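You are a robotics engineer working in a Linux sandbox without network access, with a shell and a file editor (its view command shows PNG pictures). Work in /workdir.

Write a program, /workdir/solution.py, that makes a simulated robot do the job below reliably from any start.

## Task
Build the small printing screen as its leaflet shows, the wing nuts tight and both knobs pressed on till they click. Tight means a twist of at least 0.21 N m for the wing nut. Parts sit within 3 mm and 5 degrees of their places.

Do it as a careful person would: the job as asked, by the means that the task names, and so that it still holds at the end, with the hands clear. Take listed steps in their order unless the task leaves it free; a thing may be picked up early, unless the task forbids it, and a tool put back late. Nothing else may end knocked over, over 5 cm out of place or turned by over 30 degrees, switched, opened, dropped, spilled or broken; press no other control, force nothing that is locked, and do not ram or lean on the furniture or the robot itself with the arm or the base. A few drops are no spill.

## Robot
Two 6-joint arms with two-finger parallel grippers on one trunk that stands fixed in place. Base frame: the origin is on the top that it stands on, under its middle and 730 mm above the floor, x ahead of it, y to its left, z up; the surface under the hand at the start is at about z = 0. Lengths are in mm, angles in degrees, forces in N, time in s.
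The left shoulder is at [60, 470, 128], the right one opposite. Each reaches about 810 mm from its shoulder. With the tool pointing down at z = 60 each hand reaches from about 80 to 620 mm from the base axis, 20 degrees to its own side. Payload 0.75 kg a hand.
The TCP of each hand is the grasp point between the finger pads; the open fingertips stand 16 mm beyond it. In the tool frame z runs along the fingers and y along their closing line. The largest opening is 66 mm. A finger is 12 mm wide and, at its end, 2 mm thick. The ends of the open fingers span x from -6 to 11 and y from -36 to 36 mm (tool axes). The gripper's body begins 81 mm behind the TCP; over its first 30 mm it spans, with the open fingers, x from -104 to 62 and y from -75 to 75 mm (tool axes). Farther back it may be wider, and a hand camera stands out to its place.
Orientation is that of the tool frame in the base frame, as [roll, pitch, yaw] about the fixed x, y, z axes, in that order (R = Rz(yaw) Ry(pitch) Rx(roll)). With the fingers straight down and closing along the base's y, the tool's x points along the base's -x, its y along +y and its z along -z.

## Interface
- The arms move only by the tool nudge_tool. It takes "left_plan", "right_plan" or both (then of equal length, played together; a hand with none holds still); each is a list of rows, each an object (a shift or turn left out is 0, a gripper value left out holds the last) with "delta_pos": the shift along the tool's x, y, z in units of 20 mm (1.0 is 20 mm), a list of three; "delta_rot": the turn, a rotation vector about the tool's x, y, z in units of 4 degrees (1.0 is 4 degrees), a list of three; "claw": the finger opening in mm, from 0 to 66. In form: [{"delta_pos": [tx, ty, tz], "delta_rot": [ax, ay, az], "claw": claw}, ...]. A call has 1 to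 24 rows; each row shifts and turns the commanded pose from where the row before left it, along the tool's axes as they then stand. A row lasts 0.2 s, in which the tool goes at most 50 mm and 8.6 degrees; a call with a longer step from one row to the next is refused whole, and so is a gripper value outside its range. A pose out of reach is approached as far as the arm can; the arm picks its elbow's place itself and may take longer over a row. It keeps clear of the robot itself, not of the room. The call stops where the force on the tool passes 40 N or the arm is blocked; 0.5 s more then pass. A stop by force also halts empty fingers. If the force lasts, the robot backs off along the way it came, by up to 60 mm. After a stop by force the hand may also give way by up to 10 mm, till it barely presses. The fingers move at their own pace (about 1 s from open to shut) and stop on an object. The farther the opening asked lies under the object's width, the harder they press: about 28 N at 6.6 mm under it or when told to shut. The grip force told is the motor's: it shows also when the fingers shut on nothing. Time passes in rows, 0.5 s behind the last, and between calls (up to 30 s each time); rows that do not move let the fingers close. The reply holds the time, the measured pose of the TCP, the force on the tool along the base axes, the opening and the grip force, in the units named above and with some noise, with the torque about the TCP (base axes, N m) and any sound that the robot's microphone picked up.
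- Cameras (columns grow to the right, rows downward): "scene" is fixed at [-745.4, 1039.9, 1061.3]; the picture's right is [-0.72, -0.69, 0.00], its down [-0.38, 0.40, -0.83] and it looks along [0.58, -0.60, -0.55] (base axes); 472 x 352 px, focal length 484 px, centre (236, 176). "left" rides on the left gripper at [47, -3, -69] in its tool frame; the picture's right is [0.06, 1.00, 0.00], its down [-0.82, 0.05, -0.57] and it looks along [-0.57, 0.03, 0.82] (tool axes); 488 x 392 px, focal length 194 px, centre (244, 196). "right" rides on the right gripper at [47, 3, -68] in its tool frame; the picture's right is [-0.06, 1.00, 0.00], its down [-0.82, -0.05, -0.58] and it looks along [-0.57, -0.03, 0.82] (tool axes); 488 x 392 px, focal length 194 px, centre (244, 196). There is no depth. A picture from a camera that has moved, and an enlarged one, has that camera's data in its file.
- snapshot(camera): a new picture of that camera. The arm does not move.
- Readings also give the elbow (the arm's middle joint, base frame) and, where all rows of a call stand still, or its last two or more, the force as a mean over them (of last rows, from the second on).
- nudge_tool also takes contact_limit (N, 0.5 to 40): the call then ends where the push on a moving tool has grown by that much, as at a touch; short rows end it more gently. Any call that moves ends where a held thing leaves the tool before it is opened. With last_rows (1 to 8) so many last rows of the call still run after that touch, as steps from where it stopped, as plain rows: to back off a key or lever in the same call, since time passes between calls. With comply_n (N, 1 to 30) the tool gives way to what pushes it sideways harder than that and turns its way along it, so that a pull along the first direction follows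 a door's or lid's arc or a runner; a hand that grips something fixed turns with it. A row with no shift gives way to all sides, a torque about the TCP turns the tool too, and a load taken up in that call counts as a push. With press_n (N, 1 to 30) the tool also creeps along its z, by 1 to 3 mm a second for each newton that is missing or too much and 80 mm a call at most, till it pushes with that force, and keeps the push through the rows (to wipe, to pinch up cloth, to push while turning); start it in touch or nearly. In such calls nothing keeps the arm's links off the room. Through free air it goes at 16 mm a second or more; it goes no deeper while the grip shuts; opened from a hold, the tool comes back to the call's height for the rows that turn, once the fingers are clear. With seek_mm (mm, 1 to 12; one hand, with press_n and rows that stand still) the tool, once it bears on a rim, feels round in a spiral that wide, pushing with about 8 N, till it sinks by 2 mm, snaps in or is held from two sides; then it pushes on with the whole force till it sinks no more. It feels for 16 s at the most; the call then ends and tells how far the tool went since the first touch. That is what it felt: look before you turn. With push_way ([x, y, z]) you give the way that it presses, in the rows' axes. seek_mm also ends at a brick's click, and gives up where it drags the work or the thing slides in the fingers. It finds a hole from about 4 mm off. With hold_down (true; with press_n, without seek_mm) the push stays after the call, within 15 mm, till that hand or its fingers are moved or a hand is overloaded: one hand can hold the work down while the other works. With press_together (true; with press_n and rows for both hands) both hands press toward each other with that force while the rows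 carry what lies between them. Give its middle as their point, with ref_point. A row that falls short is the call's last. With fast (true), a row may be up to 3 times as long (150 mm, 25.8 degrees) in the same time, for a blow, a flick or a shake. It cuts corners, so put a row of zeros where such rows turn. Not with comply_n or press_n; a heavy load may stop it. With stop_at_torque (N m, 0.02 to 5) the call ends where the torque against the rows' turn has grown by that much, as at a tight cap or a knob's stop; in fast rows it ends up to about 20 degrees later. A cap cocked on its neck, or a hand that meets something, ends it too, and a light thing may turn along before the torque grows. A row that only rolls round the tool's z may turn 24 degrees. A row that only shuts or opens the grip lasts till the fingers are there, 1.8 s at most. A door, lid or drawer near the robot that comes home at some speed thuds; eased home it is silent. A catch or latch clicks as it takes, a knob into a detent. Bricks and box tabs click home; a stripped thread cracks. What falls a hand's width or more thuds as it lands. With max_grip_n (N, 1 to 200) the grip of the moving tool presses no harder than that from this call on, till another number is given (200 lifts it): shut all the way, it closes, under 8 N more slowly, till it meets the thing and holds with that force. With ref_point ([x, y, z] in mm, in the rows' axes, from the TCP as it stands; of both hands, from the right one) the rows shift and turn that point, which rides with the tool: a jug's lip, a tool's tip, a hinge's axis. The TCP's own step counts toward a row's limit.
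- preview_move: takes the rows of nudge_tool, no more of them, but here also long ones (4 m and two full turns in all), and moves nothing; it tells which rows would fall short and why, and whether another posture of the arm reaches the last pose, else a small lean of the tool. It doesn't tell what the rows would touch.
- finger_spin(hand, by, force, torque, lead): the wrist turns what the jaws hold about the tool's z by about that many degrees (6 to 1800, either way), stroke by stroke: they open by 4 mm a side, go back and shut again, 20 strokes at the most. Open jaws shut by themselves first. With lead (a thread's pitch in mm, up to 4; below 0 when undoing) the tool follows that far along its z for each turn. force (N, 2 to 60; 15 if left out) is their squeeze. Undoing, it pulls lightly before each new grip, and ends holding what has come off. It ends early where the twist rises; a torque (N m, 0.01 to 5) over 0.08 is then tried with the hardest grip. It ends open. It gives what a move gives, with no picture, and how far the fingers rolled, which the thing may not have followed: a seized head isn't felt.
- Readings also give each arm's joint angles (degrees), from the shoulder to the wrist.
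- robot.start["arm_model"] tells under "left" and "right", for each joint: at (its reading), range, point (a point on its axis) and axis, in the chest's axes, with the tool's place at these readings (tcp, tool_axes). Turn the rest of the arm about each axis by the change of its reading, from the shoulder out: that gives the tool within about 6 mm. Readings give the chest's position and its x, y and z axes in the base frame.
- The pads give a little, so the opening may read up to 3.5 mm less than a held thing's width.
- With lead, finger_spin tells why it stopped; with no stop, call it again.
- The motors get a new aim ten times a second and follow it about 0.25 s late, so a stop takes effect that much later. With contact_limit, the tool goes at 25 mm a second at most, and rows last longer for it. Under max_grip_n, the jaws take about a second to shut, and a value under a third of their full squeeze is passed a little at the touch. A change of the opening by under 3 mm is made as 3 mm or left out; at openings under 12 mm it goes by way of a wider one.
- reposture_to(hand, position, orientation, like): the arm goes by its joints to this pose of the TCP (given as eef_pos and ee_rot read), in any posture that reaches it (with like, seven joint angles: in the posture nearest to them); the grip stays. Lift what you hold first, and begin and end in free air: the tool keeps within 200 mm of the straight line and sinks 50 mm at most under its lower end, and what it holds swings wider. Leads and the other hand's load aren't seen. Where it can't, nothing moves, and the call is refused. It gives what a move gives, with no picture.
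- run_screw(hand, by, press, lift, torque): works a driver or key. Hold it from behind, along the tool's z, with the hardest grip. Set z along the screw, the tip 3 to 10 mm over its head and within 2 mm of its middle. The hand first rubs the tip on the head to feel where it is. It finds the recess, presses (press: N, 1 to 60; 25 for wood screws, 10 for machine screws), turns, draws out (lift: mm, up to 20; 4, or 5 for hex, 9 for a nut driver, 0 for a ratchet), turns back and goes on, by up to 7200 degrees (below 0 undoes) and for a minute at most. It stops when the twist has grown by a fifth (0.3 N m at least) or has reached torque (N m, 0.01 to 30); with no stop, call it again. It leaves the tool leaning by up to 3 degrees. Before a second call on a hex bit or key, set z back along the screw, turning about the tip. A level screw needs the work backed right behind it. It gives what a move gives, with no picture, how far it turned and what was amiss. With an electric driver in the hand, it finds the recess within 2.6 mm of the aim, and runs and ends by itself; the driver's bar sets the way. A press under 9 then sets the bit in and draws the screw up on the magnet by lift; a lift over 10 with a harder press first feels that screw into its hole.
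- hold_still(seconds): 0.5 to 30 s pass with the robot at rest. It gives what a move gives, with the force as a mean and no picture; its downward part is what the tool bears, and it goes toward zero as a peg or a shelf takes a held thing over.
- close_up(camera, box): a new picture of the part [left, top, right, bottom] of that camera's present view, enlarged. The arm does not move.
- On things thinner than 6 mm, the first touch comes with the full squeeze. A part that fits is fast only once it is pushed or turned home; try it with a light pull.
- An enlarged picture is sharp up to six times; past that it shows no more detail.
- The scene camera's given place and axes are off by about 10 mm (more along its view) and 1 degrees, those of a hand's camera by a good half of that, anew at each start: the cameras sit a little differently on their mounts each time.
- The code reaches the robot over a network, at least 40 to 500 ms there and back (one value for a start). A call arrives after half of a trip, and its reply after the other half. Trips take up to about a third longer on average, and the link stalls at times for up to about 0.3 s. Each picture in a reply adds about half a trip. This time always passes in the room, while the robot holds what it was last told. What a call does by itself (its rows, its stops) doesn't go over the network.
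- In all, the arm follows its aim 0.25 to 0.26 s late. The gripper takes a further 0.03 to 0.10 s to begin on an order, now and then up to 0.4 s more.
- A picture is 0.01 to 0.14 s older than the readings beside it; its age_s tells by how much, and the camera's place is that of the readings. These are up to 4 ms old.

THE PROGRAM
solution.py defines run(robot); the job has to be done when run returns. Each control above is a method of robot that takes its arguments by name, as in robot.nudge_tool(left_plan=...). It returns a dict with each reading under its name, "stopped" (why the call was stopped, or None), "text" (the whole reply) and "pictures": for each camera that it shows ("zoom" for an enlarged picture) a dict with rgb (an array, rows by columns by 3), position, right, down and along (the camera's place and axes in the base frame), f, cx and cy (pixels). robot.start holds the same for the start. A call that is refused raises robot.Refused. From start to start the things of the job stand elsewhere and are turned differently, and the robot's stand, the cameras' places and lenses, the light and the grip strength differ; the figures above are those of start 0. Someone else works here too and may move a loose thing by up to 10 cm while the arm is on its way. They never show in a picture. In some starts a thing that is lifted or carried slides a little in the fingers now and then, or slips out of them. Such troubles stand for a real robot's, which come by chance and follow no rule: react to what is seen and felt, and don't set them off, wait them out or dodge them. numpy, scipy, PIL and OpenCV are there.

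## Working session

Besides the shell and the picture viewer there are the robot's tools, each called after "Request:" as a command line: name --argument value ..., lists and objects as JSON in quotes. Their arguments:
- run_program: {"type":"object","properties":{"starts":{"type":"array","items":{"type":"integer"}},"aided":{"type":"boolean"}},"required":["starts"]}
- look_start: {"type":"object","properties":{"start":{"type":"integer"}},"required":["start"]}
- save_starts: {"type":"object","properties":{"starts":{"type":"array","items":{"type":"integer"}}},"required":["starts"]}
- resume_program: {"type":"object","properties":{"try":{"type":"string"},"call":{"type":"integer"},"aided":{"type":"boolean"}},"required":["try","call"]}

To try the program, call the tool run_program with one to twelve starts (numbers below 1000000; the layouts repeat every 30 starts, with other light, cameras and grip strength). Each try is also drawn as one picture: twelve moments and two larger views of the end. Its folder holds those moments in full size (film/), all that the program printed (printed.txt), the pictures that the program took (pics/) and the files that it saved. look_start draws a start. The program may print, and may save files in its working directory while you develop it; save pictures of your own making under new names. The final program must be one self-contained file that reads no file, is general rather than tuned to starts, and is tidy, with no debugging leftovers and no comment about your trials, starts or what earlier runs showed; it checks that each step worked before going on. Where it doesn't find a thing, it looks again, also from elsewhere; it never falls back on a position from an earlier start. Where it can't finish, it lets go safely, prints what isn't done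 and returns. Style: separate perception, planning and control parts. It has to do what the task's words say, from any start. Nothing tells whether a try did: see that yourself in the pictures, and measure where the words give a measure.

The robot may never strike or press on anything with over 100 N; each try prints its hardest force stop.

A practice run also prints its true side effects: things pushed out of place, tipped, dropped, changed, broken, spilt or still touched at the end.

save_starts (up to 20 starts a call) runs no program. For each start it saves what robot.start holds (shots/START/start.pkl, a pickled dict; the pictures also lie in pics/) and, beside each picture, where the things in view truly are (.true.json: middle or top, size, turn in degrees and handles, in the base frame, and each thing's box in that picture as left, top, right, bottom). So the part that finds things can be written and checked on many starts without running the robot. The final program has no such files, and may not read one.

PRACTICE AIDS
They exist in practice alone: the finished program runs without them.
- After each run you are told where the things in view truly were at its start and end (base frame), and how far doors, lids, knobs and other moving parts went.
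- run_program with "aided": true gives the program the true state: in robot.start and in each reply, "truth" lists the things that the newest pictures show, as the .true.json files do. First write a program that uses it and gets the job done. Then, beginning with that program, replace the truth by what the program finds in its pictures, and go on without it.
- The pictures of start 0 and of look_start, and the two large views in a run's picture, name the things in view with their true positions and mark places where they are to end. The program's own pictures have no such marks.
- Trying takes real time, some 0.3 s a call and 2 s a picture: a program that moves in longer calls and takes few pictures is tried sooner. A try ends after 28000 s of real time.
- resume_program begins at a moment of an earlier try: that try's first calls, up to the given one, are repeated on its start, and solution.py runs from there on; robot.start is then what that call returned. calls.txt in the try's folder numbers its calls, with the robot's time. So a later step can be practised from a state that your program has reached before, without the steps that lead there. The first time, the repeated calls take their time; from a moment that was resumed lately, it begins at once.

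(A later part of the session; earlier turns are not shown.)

View /workdir/pics/m.png

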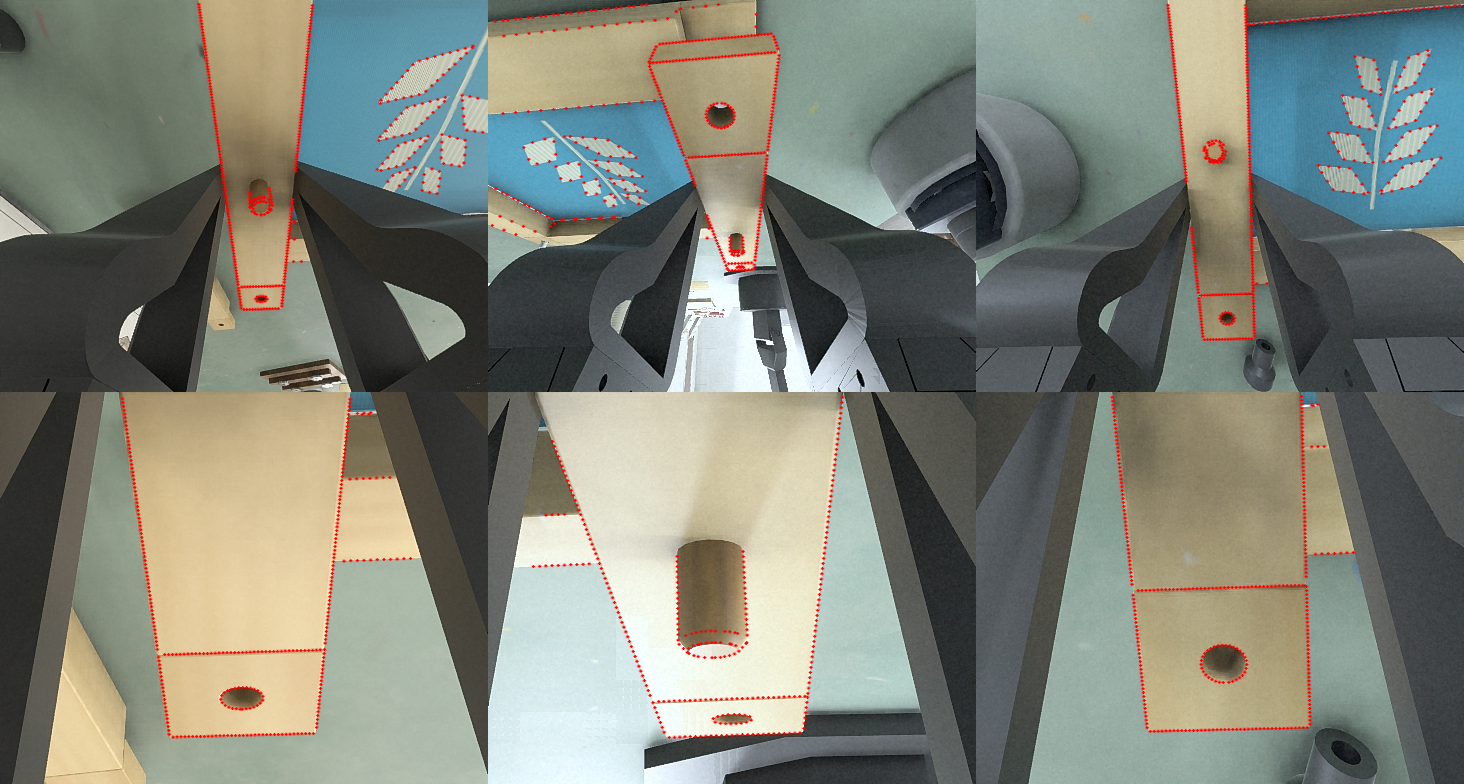

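```bash
cd /workdir; ls; wc -l src/*.py; ls dev runs | head -120
```

```text
__pycache__
dev
pics
runs
shots
solution.py
src
start0
   174 src/a_geometry.py
   195 src/b_models.py
   147 src/b_parts.py
   148 src/c_edges.py
   118 src/d_calibration.py
    48 src/e_detect.py
   130 src/e_map.py
   113 src/e_stock.py
   136 src/f_paths.py
   132 src/g_grips.py
   302 src/g_plan.py
   233 src/h_arm.py
   473 src/i_skills.py
   233 src/j_job.py
  2582 total
dev:
build.py
bundle.py
bundle2.py
det1.py
det2.py
dims.py
dims2.py
dims3.py
dv.py
ed.py
fing.pkl
fitall.py
fitarm.py
fitfing.py
fits.pkl
jl.py
jl2.py
jl3.py
jl4.py
jl5.py
jl6.py
jl7.py
jl8.py
ks.py
layouts.py
leaf.pkl
lib0.py
mont.py
mos.py
mounts.pkl
mounts.py
n.sh
plot.py
probe.pkl
q.py
q2.py
rp.py
sol.py
t1.py
t2.py
t3.py
t4.py
t5.py
t_bar.py
t_dead.py
t_fing.py
t_knob.py
t_nut1.py
t_nut2.py
t_nut3.py
t_probe.py
t_rep.py
t_resume.py
t_seek.py
t_servo.py
t_start.py
t_survey.py
t_views.py
t_wash.py
vis0.py
world.py
wrap.py

runs:
002_start1
004_start0
005_start0
006_start0
007_start0
008_start0
008_start1
008_start2
009_start0
009_start1
009_start2
009_start3
010_start0
010_start5
011_start0
012_start0
012_start7
013_start7
014_start0
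014_start1
014_start2
014_start3
015_start0
015_start26
015_start3
016_start0
017_start0
018_start0
018_start26
018_start3
019_start1
019_start14
019_start19
019_start2
019_start25
019_start26
019_start4
019_start7
019_start9
020_start0
020_start20
021_start0
022_start0
023_start0
024_start0
025_start0
026_start0
027_start0
028_start0
029_start0
030_start0
031_start0
032_start0
033_start0
034_start0
```

```bash
cd /workdir; cat src/a_geometry.py src/b_models.py src/b_parts.py
```

```text
"""Builds the small printing screen: bars, washers, wing nuts and knobs go on the stencil panel.

Parts of this file, in order: geometry, part models, perception, planning, control, the job.
Lengths are in mm, angles in degrees, poses are 4x4 matrices in the base frame.
"""
import copy
import functools
import itertools

import cv2
import numpy as np
from scipy.ndimage import map_coordinates
from scipy.optimize import least_squares
from scipy.spatial import ConvexHull
from scipy.spatial.transform import Rotation

# ======================================================================================
# Geometry and arm kinematics
# ======================================================================================


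def rot_x(a):
    c, s = np.cos(np.radians(a)), np.sin(np.radians(a))
    return np.array([[1, 0, 0], [0, c, -s], [0, s, c]])


def rot_y(a):
    c, s = np.cos(np.radians(a)), np.sin(np.radians(a))
    return np.array([[c, 0, s], [0, 1, 0], [-s, 0, c]])


def rot_z(a):
    c, s = np.cos(np.radians(a)), np.sin(np.radians(a))
    return np.array([[c, -s, 0], [s, c, 0], [0, 0, 1]])


def rot_of(vector):
    return Rotation.from_rotvec(np.array(vector, float), degrees=True).as_matrix()


def vector_of(R):
    return Rotation.from_matrix(R).as_rotvec(degrees=True)


def pose(R=None, p=(0, 0, 0)):
    T = np.eye(4)
    if R is not None:
        T[:3, :3] = R
    T[:3, 3] = p
    return T


def shift(x=0.0, y=0.0, z=0.0):
    return pose(None, (x, y, z))


def flat_pose(x, y, yaw, z=0.0):
    return pose(rot_z(yaw), (x, y, z))


def twist(v):
    """The pose of a rotation vector and a shift."""
    return pose(rot_of(v[:3]), v[3:6])


def inverse(T):
    return pose(T[:3, :3].T, -T[:3, :3].T @ T[:3, 3])


def apply(T, X):
    return np.asarray(X, float) @ T[:3, :3].T + T[:3, 3]


def blend(A, B, t):
    R = A[:3, :3] @ rot_of(t * vector_of(A[:3, :3].T @ B[:3, :3]))
    return pose(R, A[:3, 3] + t * (B[:3, 3] - A[:3, 3]))


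def pose_error(goal, T):
    """The shift and the turn (base axes) that lead from T to the goal."""
    return np.r_[goal[:3, 3] - T[:3, 3], vector_of(goal[:3, :3] @ T[:3, :3].T)]


def heading(v):
    return float(np.degrees(np.arctan2(v[1], v[0])))


def yaw_of(T):
    return heading(T[:3, 0])


def levelled(T, z=None):
    return flat_pose(T[0, 3], T[1, 3], yaw_of(T), T[2, 3] if z is None else z)


def tilt_of(T):
    return float(np.degrees(np.arccos(np.clip(T[2, 2], -1, 1))))


def wrap(a, period=360.0):
    return (a + period / 2) % period - period / 2


def norm(v):
    return float(np.linalg.norm(v))


def unit(v):
    return v / (np.linalg.norm(v, axis=-1, keepdims=True) + 1e-12)


def tool_pose(p, yaw, lean=0.0):
    """Fingers down, camera looking toward `yaw`; a positive lean lowers the camera's side."""
    return pose(rot_z(yaw) @ rot_y(180.0 - lean), p)


SHOULDER = {"left": np.array([60.0, 470.0, 128.0]), "right": np.array([60.0, -470.0, 128.0])}
UPPER_ARM, ELBOW_OFFSET, FOREARM, HAND = 305.85, 11.227, 300.0, 199.8
JOINT_LOW = np.array([-170.0, -98.0, 24.0, -170.0, 12.0, -171.0])
JOINT_HIGH = np.array([170.0, 66.0, 170.0, 170.0, 122.0, 171.0])
JOINT_SIGN = {"left": np.array([-1, 1, 1, -1, 1, -1]), "right": np.ones(6)}


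def chain(side, q):
    """The tool's pose, and a point and the axis of each joint."""
    base = rot_z(q[0])
    shoulder = SHOULDER[side]
    elbow = shoulder + base @ rot_y(q[1] + ELBOW_OFFSET)[:, 2] * UPPER_ARM
    fore = base @ rot_y(q[1] + q[2])
    wrist = elbow + fore[:, 2] * FOREARM
    bent = fore @ rot_z(q[3]) @ rot_y(q[4])
    points = np.array([shoulder, shoulder, elbow, wrist, wrist, wrist])
    axes = np.array([base[:, 2], base[:, 1], base[:, 1], fore[:, 2], bent[:, 1], bent[:, 2]])
    return pose(bent @ rot_z(q[5]), wrist + bent[:, 2] * HAND), points, axes


def forward(side, q):
    return chain(side, q)[0]


def solve_joints(side, T):
    """The elbow-up joint angles for a tool pose, or None beyond the arm's length."""
    w = T[:3, 3] - T[:3, 2] * HAND - SHOULDER[side]
    cosine = (w @ w - UPPER_ARM ** 2 - FOREARM ** 2) / (2 * UPPER_ARM * FOREARM)
    if abs(cosine) > 1:
        return None
    bend = np.arccos(cosine)
    upper = np.arctan2(np.hypot(w[0], w[1]), w[2]) - np.arctan2(
        FOREARM * np.sin(bend), UPPER_ARM + FOREARM * cosine)
    q = [heading(w), np.degrees(upper) - ELBOW_OFFSET, np.degrees(bend) + ELBOW_OFFSET]
    M = (rot_z(q[0]) @ rot_y(q[1] + q[2])).T @ T[:3, :3]
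    return np.array(q + [heading(M[:, 2]), tilt_of(M), heading((-M[2, 0], M[2, 1]))])


def within_limits(q, margin=0.0):
    return q is not None and bool(np.all(q > JOINT_LOW + margin) and np.all(q < JOINT_HIGH - margin))


def jacobian(side, q):
    """Shift (mm) and turn (degrees) of the tool for each degree of each joint."""
    T, points, axes = chain(side, q)
    return np.vstack([np.radians(np.cross(axes, T[:3, 3] - points)).T, axes.T])


def gravity_load(side, q):
    """About the torque (N m) that the arm's weight puts on each joint."""
    T, points, axes = chain(side, q)
    masses = ((0.3 * points[1] + 0.7 * points[2], 0.8, 2), ((points[2] + points[3]) / 2, 0.85, 3),
              (points[3] + 85 * T[:3, 2], 0.8, 6))
    load = np.zeros(6)
    for centre, mass, joints in masses:
        arm = centre - points[:joints]
        load[:joints] += 9.81e-3 * mass * (arm[:, 0] * axes[:joints, 1] - arm[:, 1] * axes[:joints, 0])
    return load
# ======================================================================================
# Part models: convex pieces and drawn lines, to be matched with edges in the pictures
# ======================================================================================


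class Solid:
    """A convex hull whose edges are rounded by adding a ball to it."""

    def __init__(self, points, rounding=0.0, crease=1.0, weight=1.0):
        points = np.asarray(points, float)
        hull = ConvexHull(points)
        normals = hull.equations[:, :3]
        self.planes = np.unique(np.round(hull.equations, 5), axis=0) - [0, 0, 0, rounding]
        self.edges = []
        for face, neighbours in enumerate(hull.neighbors):
            for corner, other in enumerate(neighbours):
                flatness = normals[face] @ normals[other]
                if other > face and flatness < 0.99999:
                    a, b = points[np.delete(hull.simplices[face], corner)]
                    self.edges.append((a, b, normals[face], normals[other], rounding,
                                       weight, weight * crease * (flatness < 0.85)))

    def hides(self, eye, X, margin):
        """Which of the points lie behind or in this solid, grown by the margin."""
        at_eye = self.planes[:, :3] @ eye + self.planes[:, 3] - margin
        rate = (X - eye) @ self.planes[:, :3].T
        t = -at_eye / np.where(np.abs(rate) < 1e-9, 1e-9, rate)
        enter = np.where(rate < 0, t, 0).max(1)
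        return enter < np.where(rate >= 0, t, 1).min(1)

    def faces_touched(self, X):
        depth = X @ self.planes[:, :3].T + self.planes[:, 3]
        return (depth.max(1) < 0.05) * (depth > -1.2).sum(1)


class Line:
    """An outline on a face, such as a hole or a print."""

    planes = None

    def __init__(self, points, normal=(0, 0, 1), weight=1.0, closed=True):
        normal = unit(np.array(normal, float))
        ends = np.roll(points, -1, 0) if closed else points[1:]
        self.edges = [(a, b, normal, normal, 0.0, weight, weight) for a, b in zip(points, ends)]


def moved(piece, T):
    """A copy of a solid or a line at another pose."""
    other, R = copy.copy(piece), T[:3, :3]
    other.edges = [(apply(T, a), apply(T, b), R @ n1, R @ n2, *rest) for a, b, n1, n2, *rest in piece.edges]
    if piece.planes is not None:
        other.planes = piece.planes @ inverse(T)
    return other


class Model:
    def __init__(self, pieces):
        self.pieces = pieces
        self.solids = [(k, piece) for k, piece in enumerate(pieces) if piece.planes is not None]
        rows = []
        for k, piece in enumerate(pieces):
            for a, b, *rest in piece.edges:
                cuts = np.linspace(a, b, int(norm(b - a) / 6) + 2)
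                rows += [(p, q, *rest, k) for p, q in zip(cuts, cuts[1:])]
        (self.a, self.b, self.n1, self.n2, self.rounding, self.outline_weight, self.crease_weight,
         self.owner) = (np.array(column) for column in zip(*rows))

    def lowest(self, T):
        return float((apply(T, self.a)[:, 2] - self.rounding).min())

    def hides(self, eye, X, margin):
        hidden = np.zeros(len(X), bool)
        for _, solid in self.solids:
            hidden |= solid.hides(eye, X, margin)
        return hidden

    def edges_seen_from(self, eye):
        """Ends, weights and pieces of the outlines and creases that face the eye."""
        ray = eye - (self.a + self.b) / 2
        front1 = (self.n1 * ray).sum(1) + self.rounding > 0
        front2 = (self.n2 * ray).sum(1) + self.rounding > 0
        outline = front1 != front2
        slant = np.minimum((self.n1 * unit(ray)).sum(1), (self.n2 * unit(ray)).sum(1))
        weight = np.where(outline, self.outline_weight, self.crease_weight * (slant > 0.12))
        out = unit(self.n1 + self.n2)
        across = unit(np.cross(self.b - self.a, ray))
        across *= np.sign((across * out).sum(1, keepdims=True))
        bulge = np.where(outline[:, None], across, out) * self.rounding[:, None]
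        keep = weight > 0
        return (self.a + bulge)[keep], (self.b + bulge)[keep], weight[keep], self.owner[keep]

    def self_hidden(self, eye, X, owner):
        hidden = np.zeros(len(X), bool)
        for k, solid in self.solids:
            other = owner != k
            drawn = np.array([piece.planes is None for piece in self.pieces])[owner]
            hidden |= other & solid.hides(eye, X, -0.1)
            hidden |= other & ~drawn & (solid.faces_touched(X) == 1)
        return hidden


def circle(radius, z, x=0.0, y=0.0, sides=32):
    a = np.radians(np.arange(sides) * 360 / sides)
    return np.c_[x + radius * np.cos(a), y + radius * np.sin(a), np.full(sides, z)]


def turned(profile, x=0.0, y=0.0, sides=32, **style):
    """A body of revolution from (radius, height) pairs."""
    return Solid(np.vstack([circle(r, z, x, y, sides) for r, z in profile]), **style)


def box(half_x, half_y, low, high, rounding=0.0, x=0.0, y=0.0, **style):
    r = rounding
    corners = itertools.product((x + r - half_x, x + half_x - r), (y + r - half_y, y + half_y - r),
                                (low + r, high - r))
    return Solid(list(corners), rounding, **style)


def flat(points, z):
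    return np.c_[np.array(points, float), np.full(len(points), z)]


def rectangle(half_x, half_y):
    return np.array([(half_x, half_y), (-half_x, half_y), (-half_x, -half_y), (half_x, -half_y)], float)


STUDS = rectangle(116, 86)
PANEL_TOP, PRINT_TOP, STUD_TOP = 2.0, 1.2, 30.2
BAR_HEIGHT, PEG_HEIGHT, WASHER_HEIGHT = 20.0, 12.0, 2.5
LEAVES = [[(3.3, -42.2), (30.3, -37.1), (43.5, -17.7), (19.2, -21.5)],
          [(3.3, -19.2), (25.8, -14.3), (36.9, 5.1), (16.2, 1.2)],
          [(3.4, 3.5), (21.2, 8.4), (30.3, 27.9), (13.3, 24.2)],
          [(3.3, 26.2), (16.5, 31.2), (23.6, 50.7), (10.5, 47.0)]]
NUT_WING = [(5.1, 1.3), (10.8, 3), (16.5, 11.3), (16.3, 15), (15.4, 17.1), (13.7, 18), (10.5, 17.9), (9.3, 17.2), (5, 7.5)]
WING_TIPS = np.array([(16.5, 0, 13), (-16.5, 0, 13)])


def stud(x=0.0, y=0.0, base=0.0):
    """A stud, with heights counted from `base` above the table."""
    return turned([(3, PANEL_TOP - base), (3, STUD_TOP - 1.7 - base), (2, STUD_TOP - base)], x, y, 24, crease=0.3)


def peg(foot):
    return turned([(4, foot), (4, foot + PEG_HEIGHT - 1), (3, foot + PEG_HEIGHT)], sides=24, crease=0.3)


def panel_model():
    leaves = [Line(flat(np.array(leaf) * (mirror, 1), PRINT_TOP)) for leaf in LEAVES for mirror in (1, -1)]
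    outlines = [Line(flat(rectangle(130, 100), PANEL_TOP), weight=0.4), Line(flat(rectangle(102, 72), PANEL_TOP - 0.1))]
    return Model(outlines + leaves + [stud(x, y) for x, y in STUDS])


def bar_model(half, low, *extras):
    """A bar whose lapped ends keep the ten millimetres above `low`; the shoulders' edges hardly show."""
    body = box(half - 28.9, 14, 0, BAR_HEIGHT, 0.5, crease=0.4)
    body.edges = [edge for edge in body.edges if edge[0][1] == edge[1][1]]
    pieces = [body, *extras]
    for way in (1, -1):
        pieces += [box(14.45, 14, low, low + 10, 0.5, way * (half - 14.45), crease=0.4),
                   Line(circle(3.8, low + 10, way * (half - 14)), weight=3),
                   Line(circle(3.8, low, way * (half - 14)), (0, 0, -1), 3)]
    return Model(pieces)


def washer_model():
    return Model([turned([(11, 0), (11, WASHER_HEIGHT)], sides=48, crease=0.6), Line(circle(3.35, WASHER_HEIGHT))])


def nut_model():
    wings = [Solid([(mirror * x, y, z) for x, z in NUT_WING for y in (-1.3, 1.3)], crease=0.2) for mirror in (1, -1)]
    return Model([turned([(7, 0), (7, 8)], crease=0.5), Line(circle(3.1, 0), (0, 0, -1), 0.5),
                  Line(circle(3.1, 8), weight=0.5)] + wings)


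def knob_model():
    return Model([turned([(8.9, 0), (8.9, 17.2)], crease=0), turned([(10.7, 19.5), (10.7, 26.7)], rounding=3.3, crease=0)])


PANEL = panel_model()
FINGERTIP, PAD_MIDDLE = 15.5, 3.5
FINGER_OUTLINE = np.array([(12.95, 12.7, -8), (8.43, 1.56, 16.05), (8.61, -0.06, 15.46),
                           (-1.23, -0.15, 15.25), (-9.65, 2.23, -8)])
FINGER = Model([Solid([(8.5, 1.6, 16), (8.6, 0, 15.5), (-1.2, -0.1, 15.3), (-1.2, 1.6, 16),
                       (22.5, 36, -58), (22.5, 7, -58), (-28, 7.3, -58), (-28, 36, -58)]),
                Solid([(x, y, z) for x, z in ((20, -33), (29, -46), (33, -60), (33, -75), (-28, -75), (-28, -58))
                       for y in (7, 36)])])


def finger_outlines(gap):
    return Model([Line((FINGER_OUTLINE + (0, gap / 2, 0)) * (1, side, 1), (1, 0, -1), closed=False)
                  for side in (1, -1)])


def finger_blockers(tool, gap):
    return [(FINGER, tool @ np.diag([1.0, side, 1, 1]) @ shift(y=gap / 2), 0.7) for side in (1, -1)]
# ======================================================================================
# The kinds of parts, their places on the panel, and what is known about the table
# ======================================================================================


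class Kind:
    """A kind of part.

    Its seats are poses on the panel. The pins that it goes on are given in a seat's frame, and `drop`
    is the height over the seat at which it meets their tips. Besides upright it can rest in the given
    stances, and it rights itself when it is let go with a tilt of up to `topple`.
    """

    def __init__(self, name, model, size, seats, pins, drop, stances=(), topple=0):
        self.name, self.model, self.seats = name, model, seats
        self.pins, self.drop, self.topple = Model(pins), drop, topple
        self.size = np.array(size, float)
        self.middle = np.array([0, 0, size[2] / 2])
        self.corners = np.array(list(itertools.product((-0.5, 0.5), (-0.5, 0.5), (0, 1)))) * self.size
        self.stances = [self.resting(R) for R in (np.eye(3), *stances)]

    def resting(self, R):
        """The pose with this orientation that has its middle over the origin and touches the height 0."""
        return pose(R, (*-(R @ self.middle)[:2], -self.model.lowest(pose(R))))


FRAME_TOP = PANEL_TOP + BAR_HEIGHT
WASHER_TOP = FRAME_TOP + WASHER_HEIGHT
LONG_BAR = Kind("long bar", bar_model(130, 0), (260, 28, 20), [shift(0, y, PANEL_TOP) for y in (86, -86)],
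                [stud(x, 0, PANEL_TOP) for x in (116, -116)], STUD_TOP - PANEL_TOP,
                [rot_x(90), rot_x(-90), rot_x(180)], 45)
SHORT_BAR = Kind("short bar", bar_model(100, 10, peg(BAR_HEIGHT)), (200, 28, 32),
                 [flat_pose(x, 0, 90, PANEL_TOP) for x in (116, -116)],
                 [stud(x, 0, PANEL_TOP) for x in (86, -86)], STUD_TOP - PANEL_TOP - 10, [rot_x(90), rot_x(-90)], 45)
WASHER = Kind("washer", washer_model(), (22, 22, WASHER_HEIGHT), [shift(x, y, FRAME_TOP) for x, y in STUDS],
              [stud(base=FRAME_TOP)], STUD_TOP - FRAME_TOP, topple=45)
NUT = Kind("wing nut", nut_model(), (33, 14, 18), [shift(x, y, WASHER_TOP) for x, y in STUDS],
           [stud(base=WASHER_TOP)], STUD_TOP - WASHER_TOP, [rot_x(90), rot_x(180)], 27)
KNOB = Kind("knob", knob_model(), (28, 28, 30), [shift(x, 0, FRAME_TOP) for x in (116, -116)],
            [peg(0)], PEG_HEIGHT, [rot_x(90), rot_x(180)], 15)
BARS, SMALL_PARTS = (LONG_BAR, SHORT_BAR), (WASHER, NUT, KNOB)
LEAFLET_ORDER = BARS + SMALL_PARTS
RAIL_TOP = 17.0


class Part:
    """One part: loose, or on a seat of the panel, and there perhaps made fast."""

    def __init__(self, kind, T, seen=True):
        self.kind, self.pose, self.seen_closely = kind, T, seen
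        self.seat, self.fast = None, False

    @property
    def middle(self):
        return apply(self.pose, self.kind.middle)

    @property
    def upright(self):
        return tilt_of(self.pose) < 20

    def blocks(self):
        """Upright boxes round the part: each the pose of its foot, half length, half width and top."""
        T, corners = self.pose, self.kind.corners
        foot = flat_pose(*self.middle[:2], yaw_of(T) if abs(T[2, 0]) < 0.9 else 0)
        boxes = []
        if self.kind is SHORT_BAR:
            corners = np.minimum(corners, (np.inf, np.inf, BAR_HEIGHT))
            tip = apply(T, (0, 0, BAR_HEIGHT + PEG_HEIGHT - 4))
            boxes.append((shift(*tip[:2]), 5, 5, tip[2] + 4))
        corners = apply(inverse(foot) @ T, corners)
        if not self.seen_closely:
            return [(foot, 17, 17, corners[:, 2].max())]
        low, high = corners.min(0), corners.max(0)
        return [(foot @ shift(*(low + high)[:2] / 2), *(high - low)[:2] / 2, high[2])] + boxes

    def outline(self):
        """Points on the table round the part's edge."""
        foot, half_x, half_y, _ = self.blocks()[0]
        along = np.linspace(-half_x, half_x, int(half_x / 8) + 2)
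        return apply(foot, [(x, y, 0) for x in along for y in (-half_y, half_y)])


def gap_to_blocks(X, blocks):
    """How far the points stay beside or above the boxes."""
    if not len(blocks) or not len(X):
        return np.inf
    feet, half_x, half_y, top = (np.array(column) for column in zip(*blocks))
    Y = (X[None, :, :2] - feet[:, None, :2, 3]) @ feet[:, :2, :2]
    beside = np.abs(Y) - np.c_[half_x, half_y][:, None]
    beside = np.linalg.norm(np.maximum(beside, 0), axis=2) + np.minimum(beside.max(2), 0)
    return float(np.maximum(beside, X[:, 2] - top[:, None]).min())


def panel_block(T):
    return T, 130, 100, PANEL_TOP


class Scene:
    """The panel, the parts, the washers' rest, and a map of the distance to all other things on the table."""

    def __init__(self):
        self.panel, self.rest, self.elbow_room = None, None, None
        self.parts = []

    def move_panel(self, T):
        for part in self.mounted():
            part.pose = T @ inverse(self.panel) @ part.pose
        self.panel = T

    def seat_pose(self, kind, seat):
        return self.panel @ kind.seats[seat]

    def loose(self, kind=None):
        return [part for part in self.parts if part.seat is None and kind in (None, part.kind)]

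    def mounted(self, kind=None):
        return [part for part in self.parts if part.seat is not None and kind in (None, part.kind)]

    def open_seats(self, kind):
        taken = [part.seat for part in self.mounted(kind)]
        return [seat for seat in range(len(kind.seats)) if seat not in taken]

    def unfinished_seats(self, kind):
        finished = [part.seat for part in self.mounted(kind) if part.fast]
        return [seat for seat in range(len(kind.seats)) if seat not in finished]

    def blocks(self, without=()):
        blocks = [(self.panel @ shift(x, y), 3, 3, STUD_TOP) for x, y in STUDS]
        return blocks + [block for part in self.parts if part not in without for block in part.blocks()]

    def blockers(self, without=()):
        return [(part.kind.model, part.pose, 0.5) for part in self.parts if part not in without and part.seen_closely]

    def assembly(self):
        """The model of the panel with its bars and washers, and those parts."""
        parts = [part for part in self.mounted() if part.kind in (*BARS, WASHER)]
        pieces = [moved(piece, part.kind.seats[part.seat]) for part in parts for piece in part.kind.model.pieces]
        return Model(PANEL.pieces + pieces), parts

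    def floor_under(self, p, without=()):
        """The height of whatever lies under a point."""
        floors = [panel_block(self.panel)]
        floors += [part.blocks()[0] for part in self.parts if part.kind in BARS and part not in without]
        if self.rest is not None:
            floors.append((self.rest, 75, 55, RAIL_TOP))
        point = np.array([[p[0], p[1], -1e3]])
        return max([0.0] + [floor[3] for floor in floors if gap_to_blocks(point, [floor]) <= 0])
```

```bash
cd /workdir; cat src/c_edges.py src/d_calibration.py src/e_detect.py
```

```text
# ======================================================================================
# Perception: pictures, and fitting a model's pose to their edges
# ======================================================================================


def contrast(a, b):
    """How unlike two colours (in linear light) look."""
    return 260 * np.linalg.norm(a ** 0.22 - b ** 0.22, axis=-1)


class Picture:
    """A picture, its camera's pose, and the posed models that may hide things in it."""

    def __init__(self, data, camera, blockers=()):
        self.rgb = np.ascontiguousarray(data["rgb"][..., :3])
        self.f, self.centre = data["f"], np.array([data["cx"], data["cy"]], float)
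        self.size = np.array(self.rgb.shape[1::-1])
        self.camera, self.blockers = camera, list(blockers)
        self.light = cv2.GaussianBlur(((self.rgb.astype(np.float32) + 14) / 269) ** 2.4, (0, 0), 0.8)
        steps = contrast(self.light[2:], self.light[:-2])
        self.faint = 3.0 + 1.5 * float(np.percentile(steps, 40))

    def relative_to(self, frame):
        """The same picture with all poses given in another frame."""
        other, back = copy.copy(self), inverse(frame)
        other.camera = back @ self.camera
        other.blockers = [(model, back @ T, margin) for model, T, margin in self.blockers]
        return other

    def project(self, X):
        Y = apply(inverse(self.camera), X)
        return self.centre + self.f * Y[..., :2] / np.maximum(Y[..., 2:], 1e-3)

    def inside(self, uv, border=3.0):
        return np.all((uv > border) & (uv < self.size - border), axis=-1)

    def on_plane(self, uv, z):
        """Where the rays through these pixels meet the height z."""
        uv = np.asarray(uv, float)
        rays = np.concatenate([(uv - self.centre) / self.f, np.ones_like(uv[..., :1])], -1) @ self.camera[:3, :3].T
        return self.camera[:3, 3] + rays * (z - self.camera[2, 3]) / np.minimum(rays[..., 2:], -1e-3)

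    def hidden(self, X, extra=()):
        hidden = np.zeros(len(X), bool)
        for model, T, margin in self.blockers + list(extra):
            back = inverse(T)
            hidden |= model.hides(apply(back, self.camera[:3, 3]), apply(back, X), margin)
        return hidden

    def shows(self, X, border=3.0):
        return self.inside(self.project(X), border) & ~self.hidden(X)

    def colours(self, uv):
        grid = (uv - 0.5).astype(np.float32)
        return cv2.remap(self.light, grid[..., 0], grid[..., 1], cv2.INTER_LINEAR, borderMode=cv2.BORDER_REPLICATE)


def edge_samples(picture, model, T, blockers, limit=350):
    """Evenly spaced points (model frame) on the edges that the picture should show."""
    eye = apply(inverse(T), picture.camera[:3, 3])
    a, b, weight, owner = model.edges_seen_from(eye)
    ua, ub = picture.project(apply(T, a)), picture.project(apply(T, b))
    length = np.linalg.norm(ub - ua, axis=1) * (picture.inside(ua) | picture.inside(ub))
    ends = np.cumsum(np.minimum(length, 200))
    if not len(ends) or ends[-1] < 10:
        return np.zeros((0, 3)), np.zeros((0, 3)), np.zeros(0)
    step = max(2.0, ends[-1] / limit)
    places = np.arange(step / 2, ends[-1], step)
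    k = np.searchsorted(ends, places)
    X = b[k] + (a - b)[k] * ((ends[k] - places) / np.minimum(length[k], 200))[:, None]
    world = apply(T, X)
    keep = picture.inside(picture.project(world), 4) & ~model.self_hidden(eye, X, owner[k])
    keep &= ~picture.hidden(world, blockers)
    return X[keep], unit(b - a)[k][keep], weight[k][keep]


def match_edges(picture, world, along, reach):
    """For each point: the nearest strong edge across its line, the line's normal, the edge's clarity."""
    uv = picture.project(world)
    tangent = unit(picture.project(world + 0.05 * along) - uv)
    normal = np.c_[tangent[:, 1], -tangent[:, 0]]
    offsets = np.arange(-np.ceil(reach) - 2, np.ceil(reach) + 2.1, 0.5)
    line = uv[:, None] + normal[:, None] * offsets[None, :, None]
    profile = sum(picture.colours(line + tangent[:, None] * s) for s in (-1.5, 0, 1.5)) / 3
    slope = np.linalg.norm(profile[:, 4:] - profile[:, :-4], axis=2)
    left, middle, right = slope[:, :-2], slope[:, 1:-1], slope[:, 2:]
    offsets, strength = offsets[3:-3], contrast(profile[:, 5:-1], profile[:, 1:-5])
    merit = np.sqrt(strength) * np.exp(-0.7 * (offsets / reach) ** 2) * ((middle >= left) & (middle > right))
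    rows, k = np.arange(len(uv)), merit.argmax(1)
    a, b, c = left[rows, k], middle[rows, k], right[rows, k]
    offset = offsets[k] + 0.25 * np.clip((c - a) / np.maximum(2 * b - a - c, 1e-9), -1, 1)
    clarity = np.clip(strength[rows, k] / picture.faint - 1, 0, 1) * (merit[rows, k] > 0)
    return uv + normal * offset[:, None], normal, clarity


class Fit:
    """A fitted pose, the share of its edges that were found, and how well the edges fix it."""

    def __init__(self, T, quality=0.0, count=0, information=None):
        self.pose, self.quality, self.count, self.information = T, quality, count, information


def fit_model(pictures, model, start, spread, search, prior=None, blockers=()):
    """Moves the model from `start` till its edges lie on those of the pictures.

    The spread says how far the pose may lie from the prior: turns about and shifts along the
    base axes at the model's origin. The search lists how far (mm) to look for edges in each round.
    """
    prior = start if prior is None else prior
    stiffness = 1 / np.array(spread, float) ** 2
    fit = Fit(start)
    for distance in search:
        T, matches = fit.pose, []
        for picture in pictures:
            X, along, weight = edge_samples(picture, model, T, blockers)
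            if len(X) > 5:
                depth = np.median(apply(inverse(picture.camera) @ T, X)[:, 2])
                scale = picture.f / depth
                reach = float(np.clip(distance * scale, 2.0, 60.0))
                found = match_edges(picture, apply(T, X), along @ T[:3, :3].T, reach)
                matches.append((picture, X, weight, reach, 0.25 + 0.08 * scale, *found))
        if not matches:
            return Fit(T)
        for _ in range(3):
            H, g, found, total = np.zeros((6, 6)), np.zeros(6), 0.0, 0.0
            for picture, X, weight, reach, noise, edge, normal, clarity in matches:
                world = apply(T, X)
                Y = apply(inverse(picture.camera), world)
                miss = ((edge - picture.project(world)) * normal).sum(1)
                pull = np.c_[normal, -(normal * Y[:, :2]).sum(1) / Y[:, 2]] * (picture.f / Y[:, 2:])
                pull = pull @ picture.camera[:3, :3].T
                J = np.c_[np.radians(np.cross(world - T[:3, 3], pull)), pull]
                w = weight * clarity / (1 + (miss / max(reach / 3, noise)) ** 2) ** 2
                w *= min(1.0, 40 / weight.sum()) / max(noise, reach / 10) ** 2
                H += J.T @ (J * w[:, None])
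                g += J.T @ (w * miss)
                found += (weight * clarity * np.exp(-(miss / (2.5 * noise)) ** 2)).sum()
                total += weight.sum()
            back = pose_error(prior, T)[[3, 4, 5, 0, 1, 2]]
            step = np.linalg.solve(H + np.diag(stiffness), g + stiffness * back)
            T = pose(rot_of(step[:3]) @ T[:3, :3], T[:3, 3] + step[3:])
        fit = Fit(T, found / total, sum(len(match[1]) for match in matches), H)
    return fit


def camera_pose(data):
    U, _, V = np.linalg.svd(np.c_[data["right"], data["down"], data["along"]])
    return pose(U @ V, data["position"])
# ======================================================================================
# Perception: where the hands and their cameras truly are
# ======================================================================================


def skew(v):
    return np.array([[0, -v[2], v[1]], [v[2], 0, -v[0]], [-v[1], v[0], 0]])


def carried(lever):
    """Turns a (turn, shift) at one point into that at a point `lever` away from it."""
    return np.block([[np.eye(3), np.zeros((3, 3))], [-np.radians(skew(lever)), np.eye(3)]])


class Calibration:
    """One arm's errors: joint offsets, sag under load, a tilted base and a shifted camera."""

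    SPREAD = np.r_[[2.5] * 6, 0.01, 0.06, 0.1, 0.3, 0.25, 0.01, 0.4, 0.4, 0.01, 0.7, 0.7, 0.7,
                   0.3, 0.3, 0.3, 0.3, 0.3, 0.3]

    def __init__(self, side, read_tool, given_camera):
        self.side = side
        self.given_mount = inverse(read_tool) @ given_camera
        self.seen_mount = self.given_mount
        self.errors = np.zeros(len(self.SPREAD))

    def base(self):
        centre = shift(*SHOULDER[self.side])
        return centre @ twist(self.errors[12:18]) @ inverse(centre)

    def mount(self):
        return twist(self.errors[18:]) @ self.seen_mount

    def joint_error(self, q):
        return self.errors[:6] + self.errors[6:12] * gravity_load(self.side, q)

    def tool(self, q):
        """The true tool pose at these joint readings."""
        return self.base() @ forward(self.side, q + self.joint_error(q))

    def joints(self, tool):
        """The joint readings at which the tool truly has this pose, or None."""
        q = solve_joints(self.side, inverse(self.base()) @ tool)
        return None if q is None else q - self.joint_error(q - self.errors[:6])

    def joints_of_picture(self, data):
        return solve_joints(self.side, camera_pose(data) @ inverse(self.given_mount))

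    def sensitivity(self, q):
        """The tool's (turn, shift) for a unit of each error."""
        tool = self.tool(q)
        J = jacobian(self.side, q + self.joint_error(q))[[3, 4, 5, 0, 1, 2]]
        return np.hstack([J, J * gravity_load(self.side, q), carried(tool[:3, 3] - SHOULDER[self.side]),
                          np.kron(np.eye(2), tool[:3, :3])])

    def fit_mount(self, data, gap):
        """Finds the camera's place from the fingertips in its picture; tells how well they matched."""
        picture, model = Picture(data, self.given_mount), finger_outlines(gap)
        X, along, _ = edge_samples(picture, model, np.eye(4), (), limit=80)
        out = unit(np.cross(X - self.given_mount[:3, 3], along)) * np.sign(X[:, 1:2])
        shifts = np.array(list(itertools.product(range(-20, 21, 2), range(-20, 21, 2), range(-15, 16, 3))), float)
        beside, within = (picture.colours(picture.project(X + way * 1.5 * out + shifts[:, None])).sum(2) for way in (1, -1))
        darker = np.clip(np.log(beside / within), -0.7, 0.7).mean(1)
        fits = [fit_model([picture], model, shift(*shifts[k]), (0.5, 0.5, 0.5, 8, 8, 8), (2, 1.5, 1, 0.5, 0.3), np.eye(4))
                for k in np.argsort(-darker)[:4]]
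        best = max(fits, key=lambda fit: fit.quality)
        if best.quality > 0.75:
            self.seen_mount = inverse(best.pose) @ self.given_mount
        return best.quality


class Sighting:
    """The panel as one camera saw it at known joint readings."""

    def __init__(self, calibration, q, camera, fit):
        self.calibration, self.q = calibration, q
        self.in_camera = inverse(camera) @ fit.pose
        move = carried(calibration.tool(q)[:3, 3] - fit.pose[:3, 3])
        scatter = move @ np.linalg.inv(fit.information + 1e-4 * np.eye(6)) @ move.T
        scatter += np.diag([0.15, 0.15, 0.15, 0.35, 0.35, 0.35]) ** 2
        self.whiten = np.linalg.inv(np.linalg.cholesky(scatter))

    def panel(self):
        return self.calibration.tool(self.q) @ self.calibration.mount() @ self.in_camera


def calibrate(calibrations, sightings):
    """Fits the arms' errors so that all sightings show one panel flat on the table.

    Returns the panel's pose and how far (in standard deviations) each sighting disagrees.
    """
    size = len(Calibration.SPREAD)
    first = sightings[-1].panel()
    place = np.array([first[0, 3], first[1, 3], yaw_of(first)])
    stiffness = np.r_[np.tile(Calibration.SPREAD ** -2, len(calibrations)), np.zeros(3)]
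    for turn in range(10):
        panel = flat_pose(*place)
        H = np.diag(stiffness)
        g = -stiffness * np.concatenate([c.errors for c in calibrations] + [place])
        misses = []
        for sighting in sightings:
            calibration, seen = sighting.calibration, sighting.panel()
            move = carried(calibration.tool(sighting.q)[:3, 3] - seen[:3, 3])
            miss = sighting.whiten @ move @ pose_error(panel, seen)[[3, 4, 5, 0, 1, 2]]
            J = np.zeros((6, len(g)))
            k = calibrations.index(calibration) * size
            J[:, k:k + size] = calibration.sensitivity(sighting.q)
            J[:, -3:] = -move[:, [3, 4, 2]]
            J = sighting.whiten @ J
            misses.append(norm(miss) / np.sqrt(6))
            weight = 1 / (1 + (misses[-1] / (2.5 if turn > 2 else 30)) ** 2)
            H += weight * J.T @ J
            g += weight * J.T @ miss
        step = np.linalg.solve(H, g)
        for k, calibration in enumerate(calibrations):
            calibration.errors = calibration.errors + step[k * size:(k + 1) * size]
        place = place + step[-3:]
    return flat_pose(*place), np.array(misses)
# ======================================================================================
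# Perception: finding the parts
# ======================================================================================

STENCIL = Model([Line(flat(rectangle(102, 72), PANEL_TOP))])


def mask_picture(picture, mask):
    """A picture that shows only this mask."""
    data = {"rgb": np.dstack([mask.astype(np.uint8) * 200] * 3), "f": picture.f,
            "cx": picture.centre[0], "cy": picture.centre[1]}
    return Picture(data, picture.camera, picture.blockers)


def stencil_mask(picture):
    """The largest blue patch, with its holes filled."""
    r, g, b = np.moveaxis(cv2.GaussianBlur(picture.rgb, (0, 0), 1).astype(float), 2, 0)
    blue = ((b - r) / (b + r + 10) > 0.23) & (b > 0.95 * g) & (b > 50)
    outlines, _ = cv2.findContours(blue.astype(np.uint8), cv2.RETR_EXTERNAL, cv2.CHAIN_APPROX_NONE)
    mask = np.zeros(blue.shape, np.uint8)
    if outlines:
        cv2.drawContours(mask, [max(outlines, key=cv2.contourArea)], -1, 1, -1)
    return mask


def pixels_of(mask):
    return np.argwhere(mask)[:, ::-1] + 0.5


def footprint(picture, mask, z):
    """Middle, length, width and heading of the smallest rectangle round a mask laid at height z."""
    X = picture.on_plane(pixels_of(mask), z)[:, :2].astype(np.float32)
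    middle, (a, b), angle = cv2.minAreaRect(X)
    return np.array(middle), max(a, b), min(a, b), angle + 90 * (b > a)


def find_panel(picture, guess=None, model=PANEL):
    """The panel's pose from its blue stencil and the print on it, or None."""
    mask, spread = stencil_mask(picture), (4, 4, 4, 30, 30, 20) if model is PANEL else (1, 1, 4, 30, 30, 2)
    if mask.sum() < 400:
        return None
    middle, _, _, angle = footprint(picture, mask, PANEL_TOP)
    starts = [flat_pose(*middle, angle), flat_pose(*middle, angle + 90)] + ([] if guess is None else [guess])
    rough = [fit_model([mask_picture(picture, mask)], STENCIL, T, spread, (40, 25, 12, 6, 3)) for T in starts]
    rough = max(rough, key=lambda fit: fit.quality * fit.count).pose
    fits = [fit_model([picture], model, rough @ pose(rot_z(turn)), spread, (5, 3, 2, 1, 1)) for turn in (0, 180)]
    best = max(fits, key=lambda fit: fit.quality)
    return best if best.quality > (0.6 if model is PANEL else 0.5) and best.count > 100 else None
```

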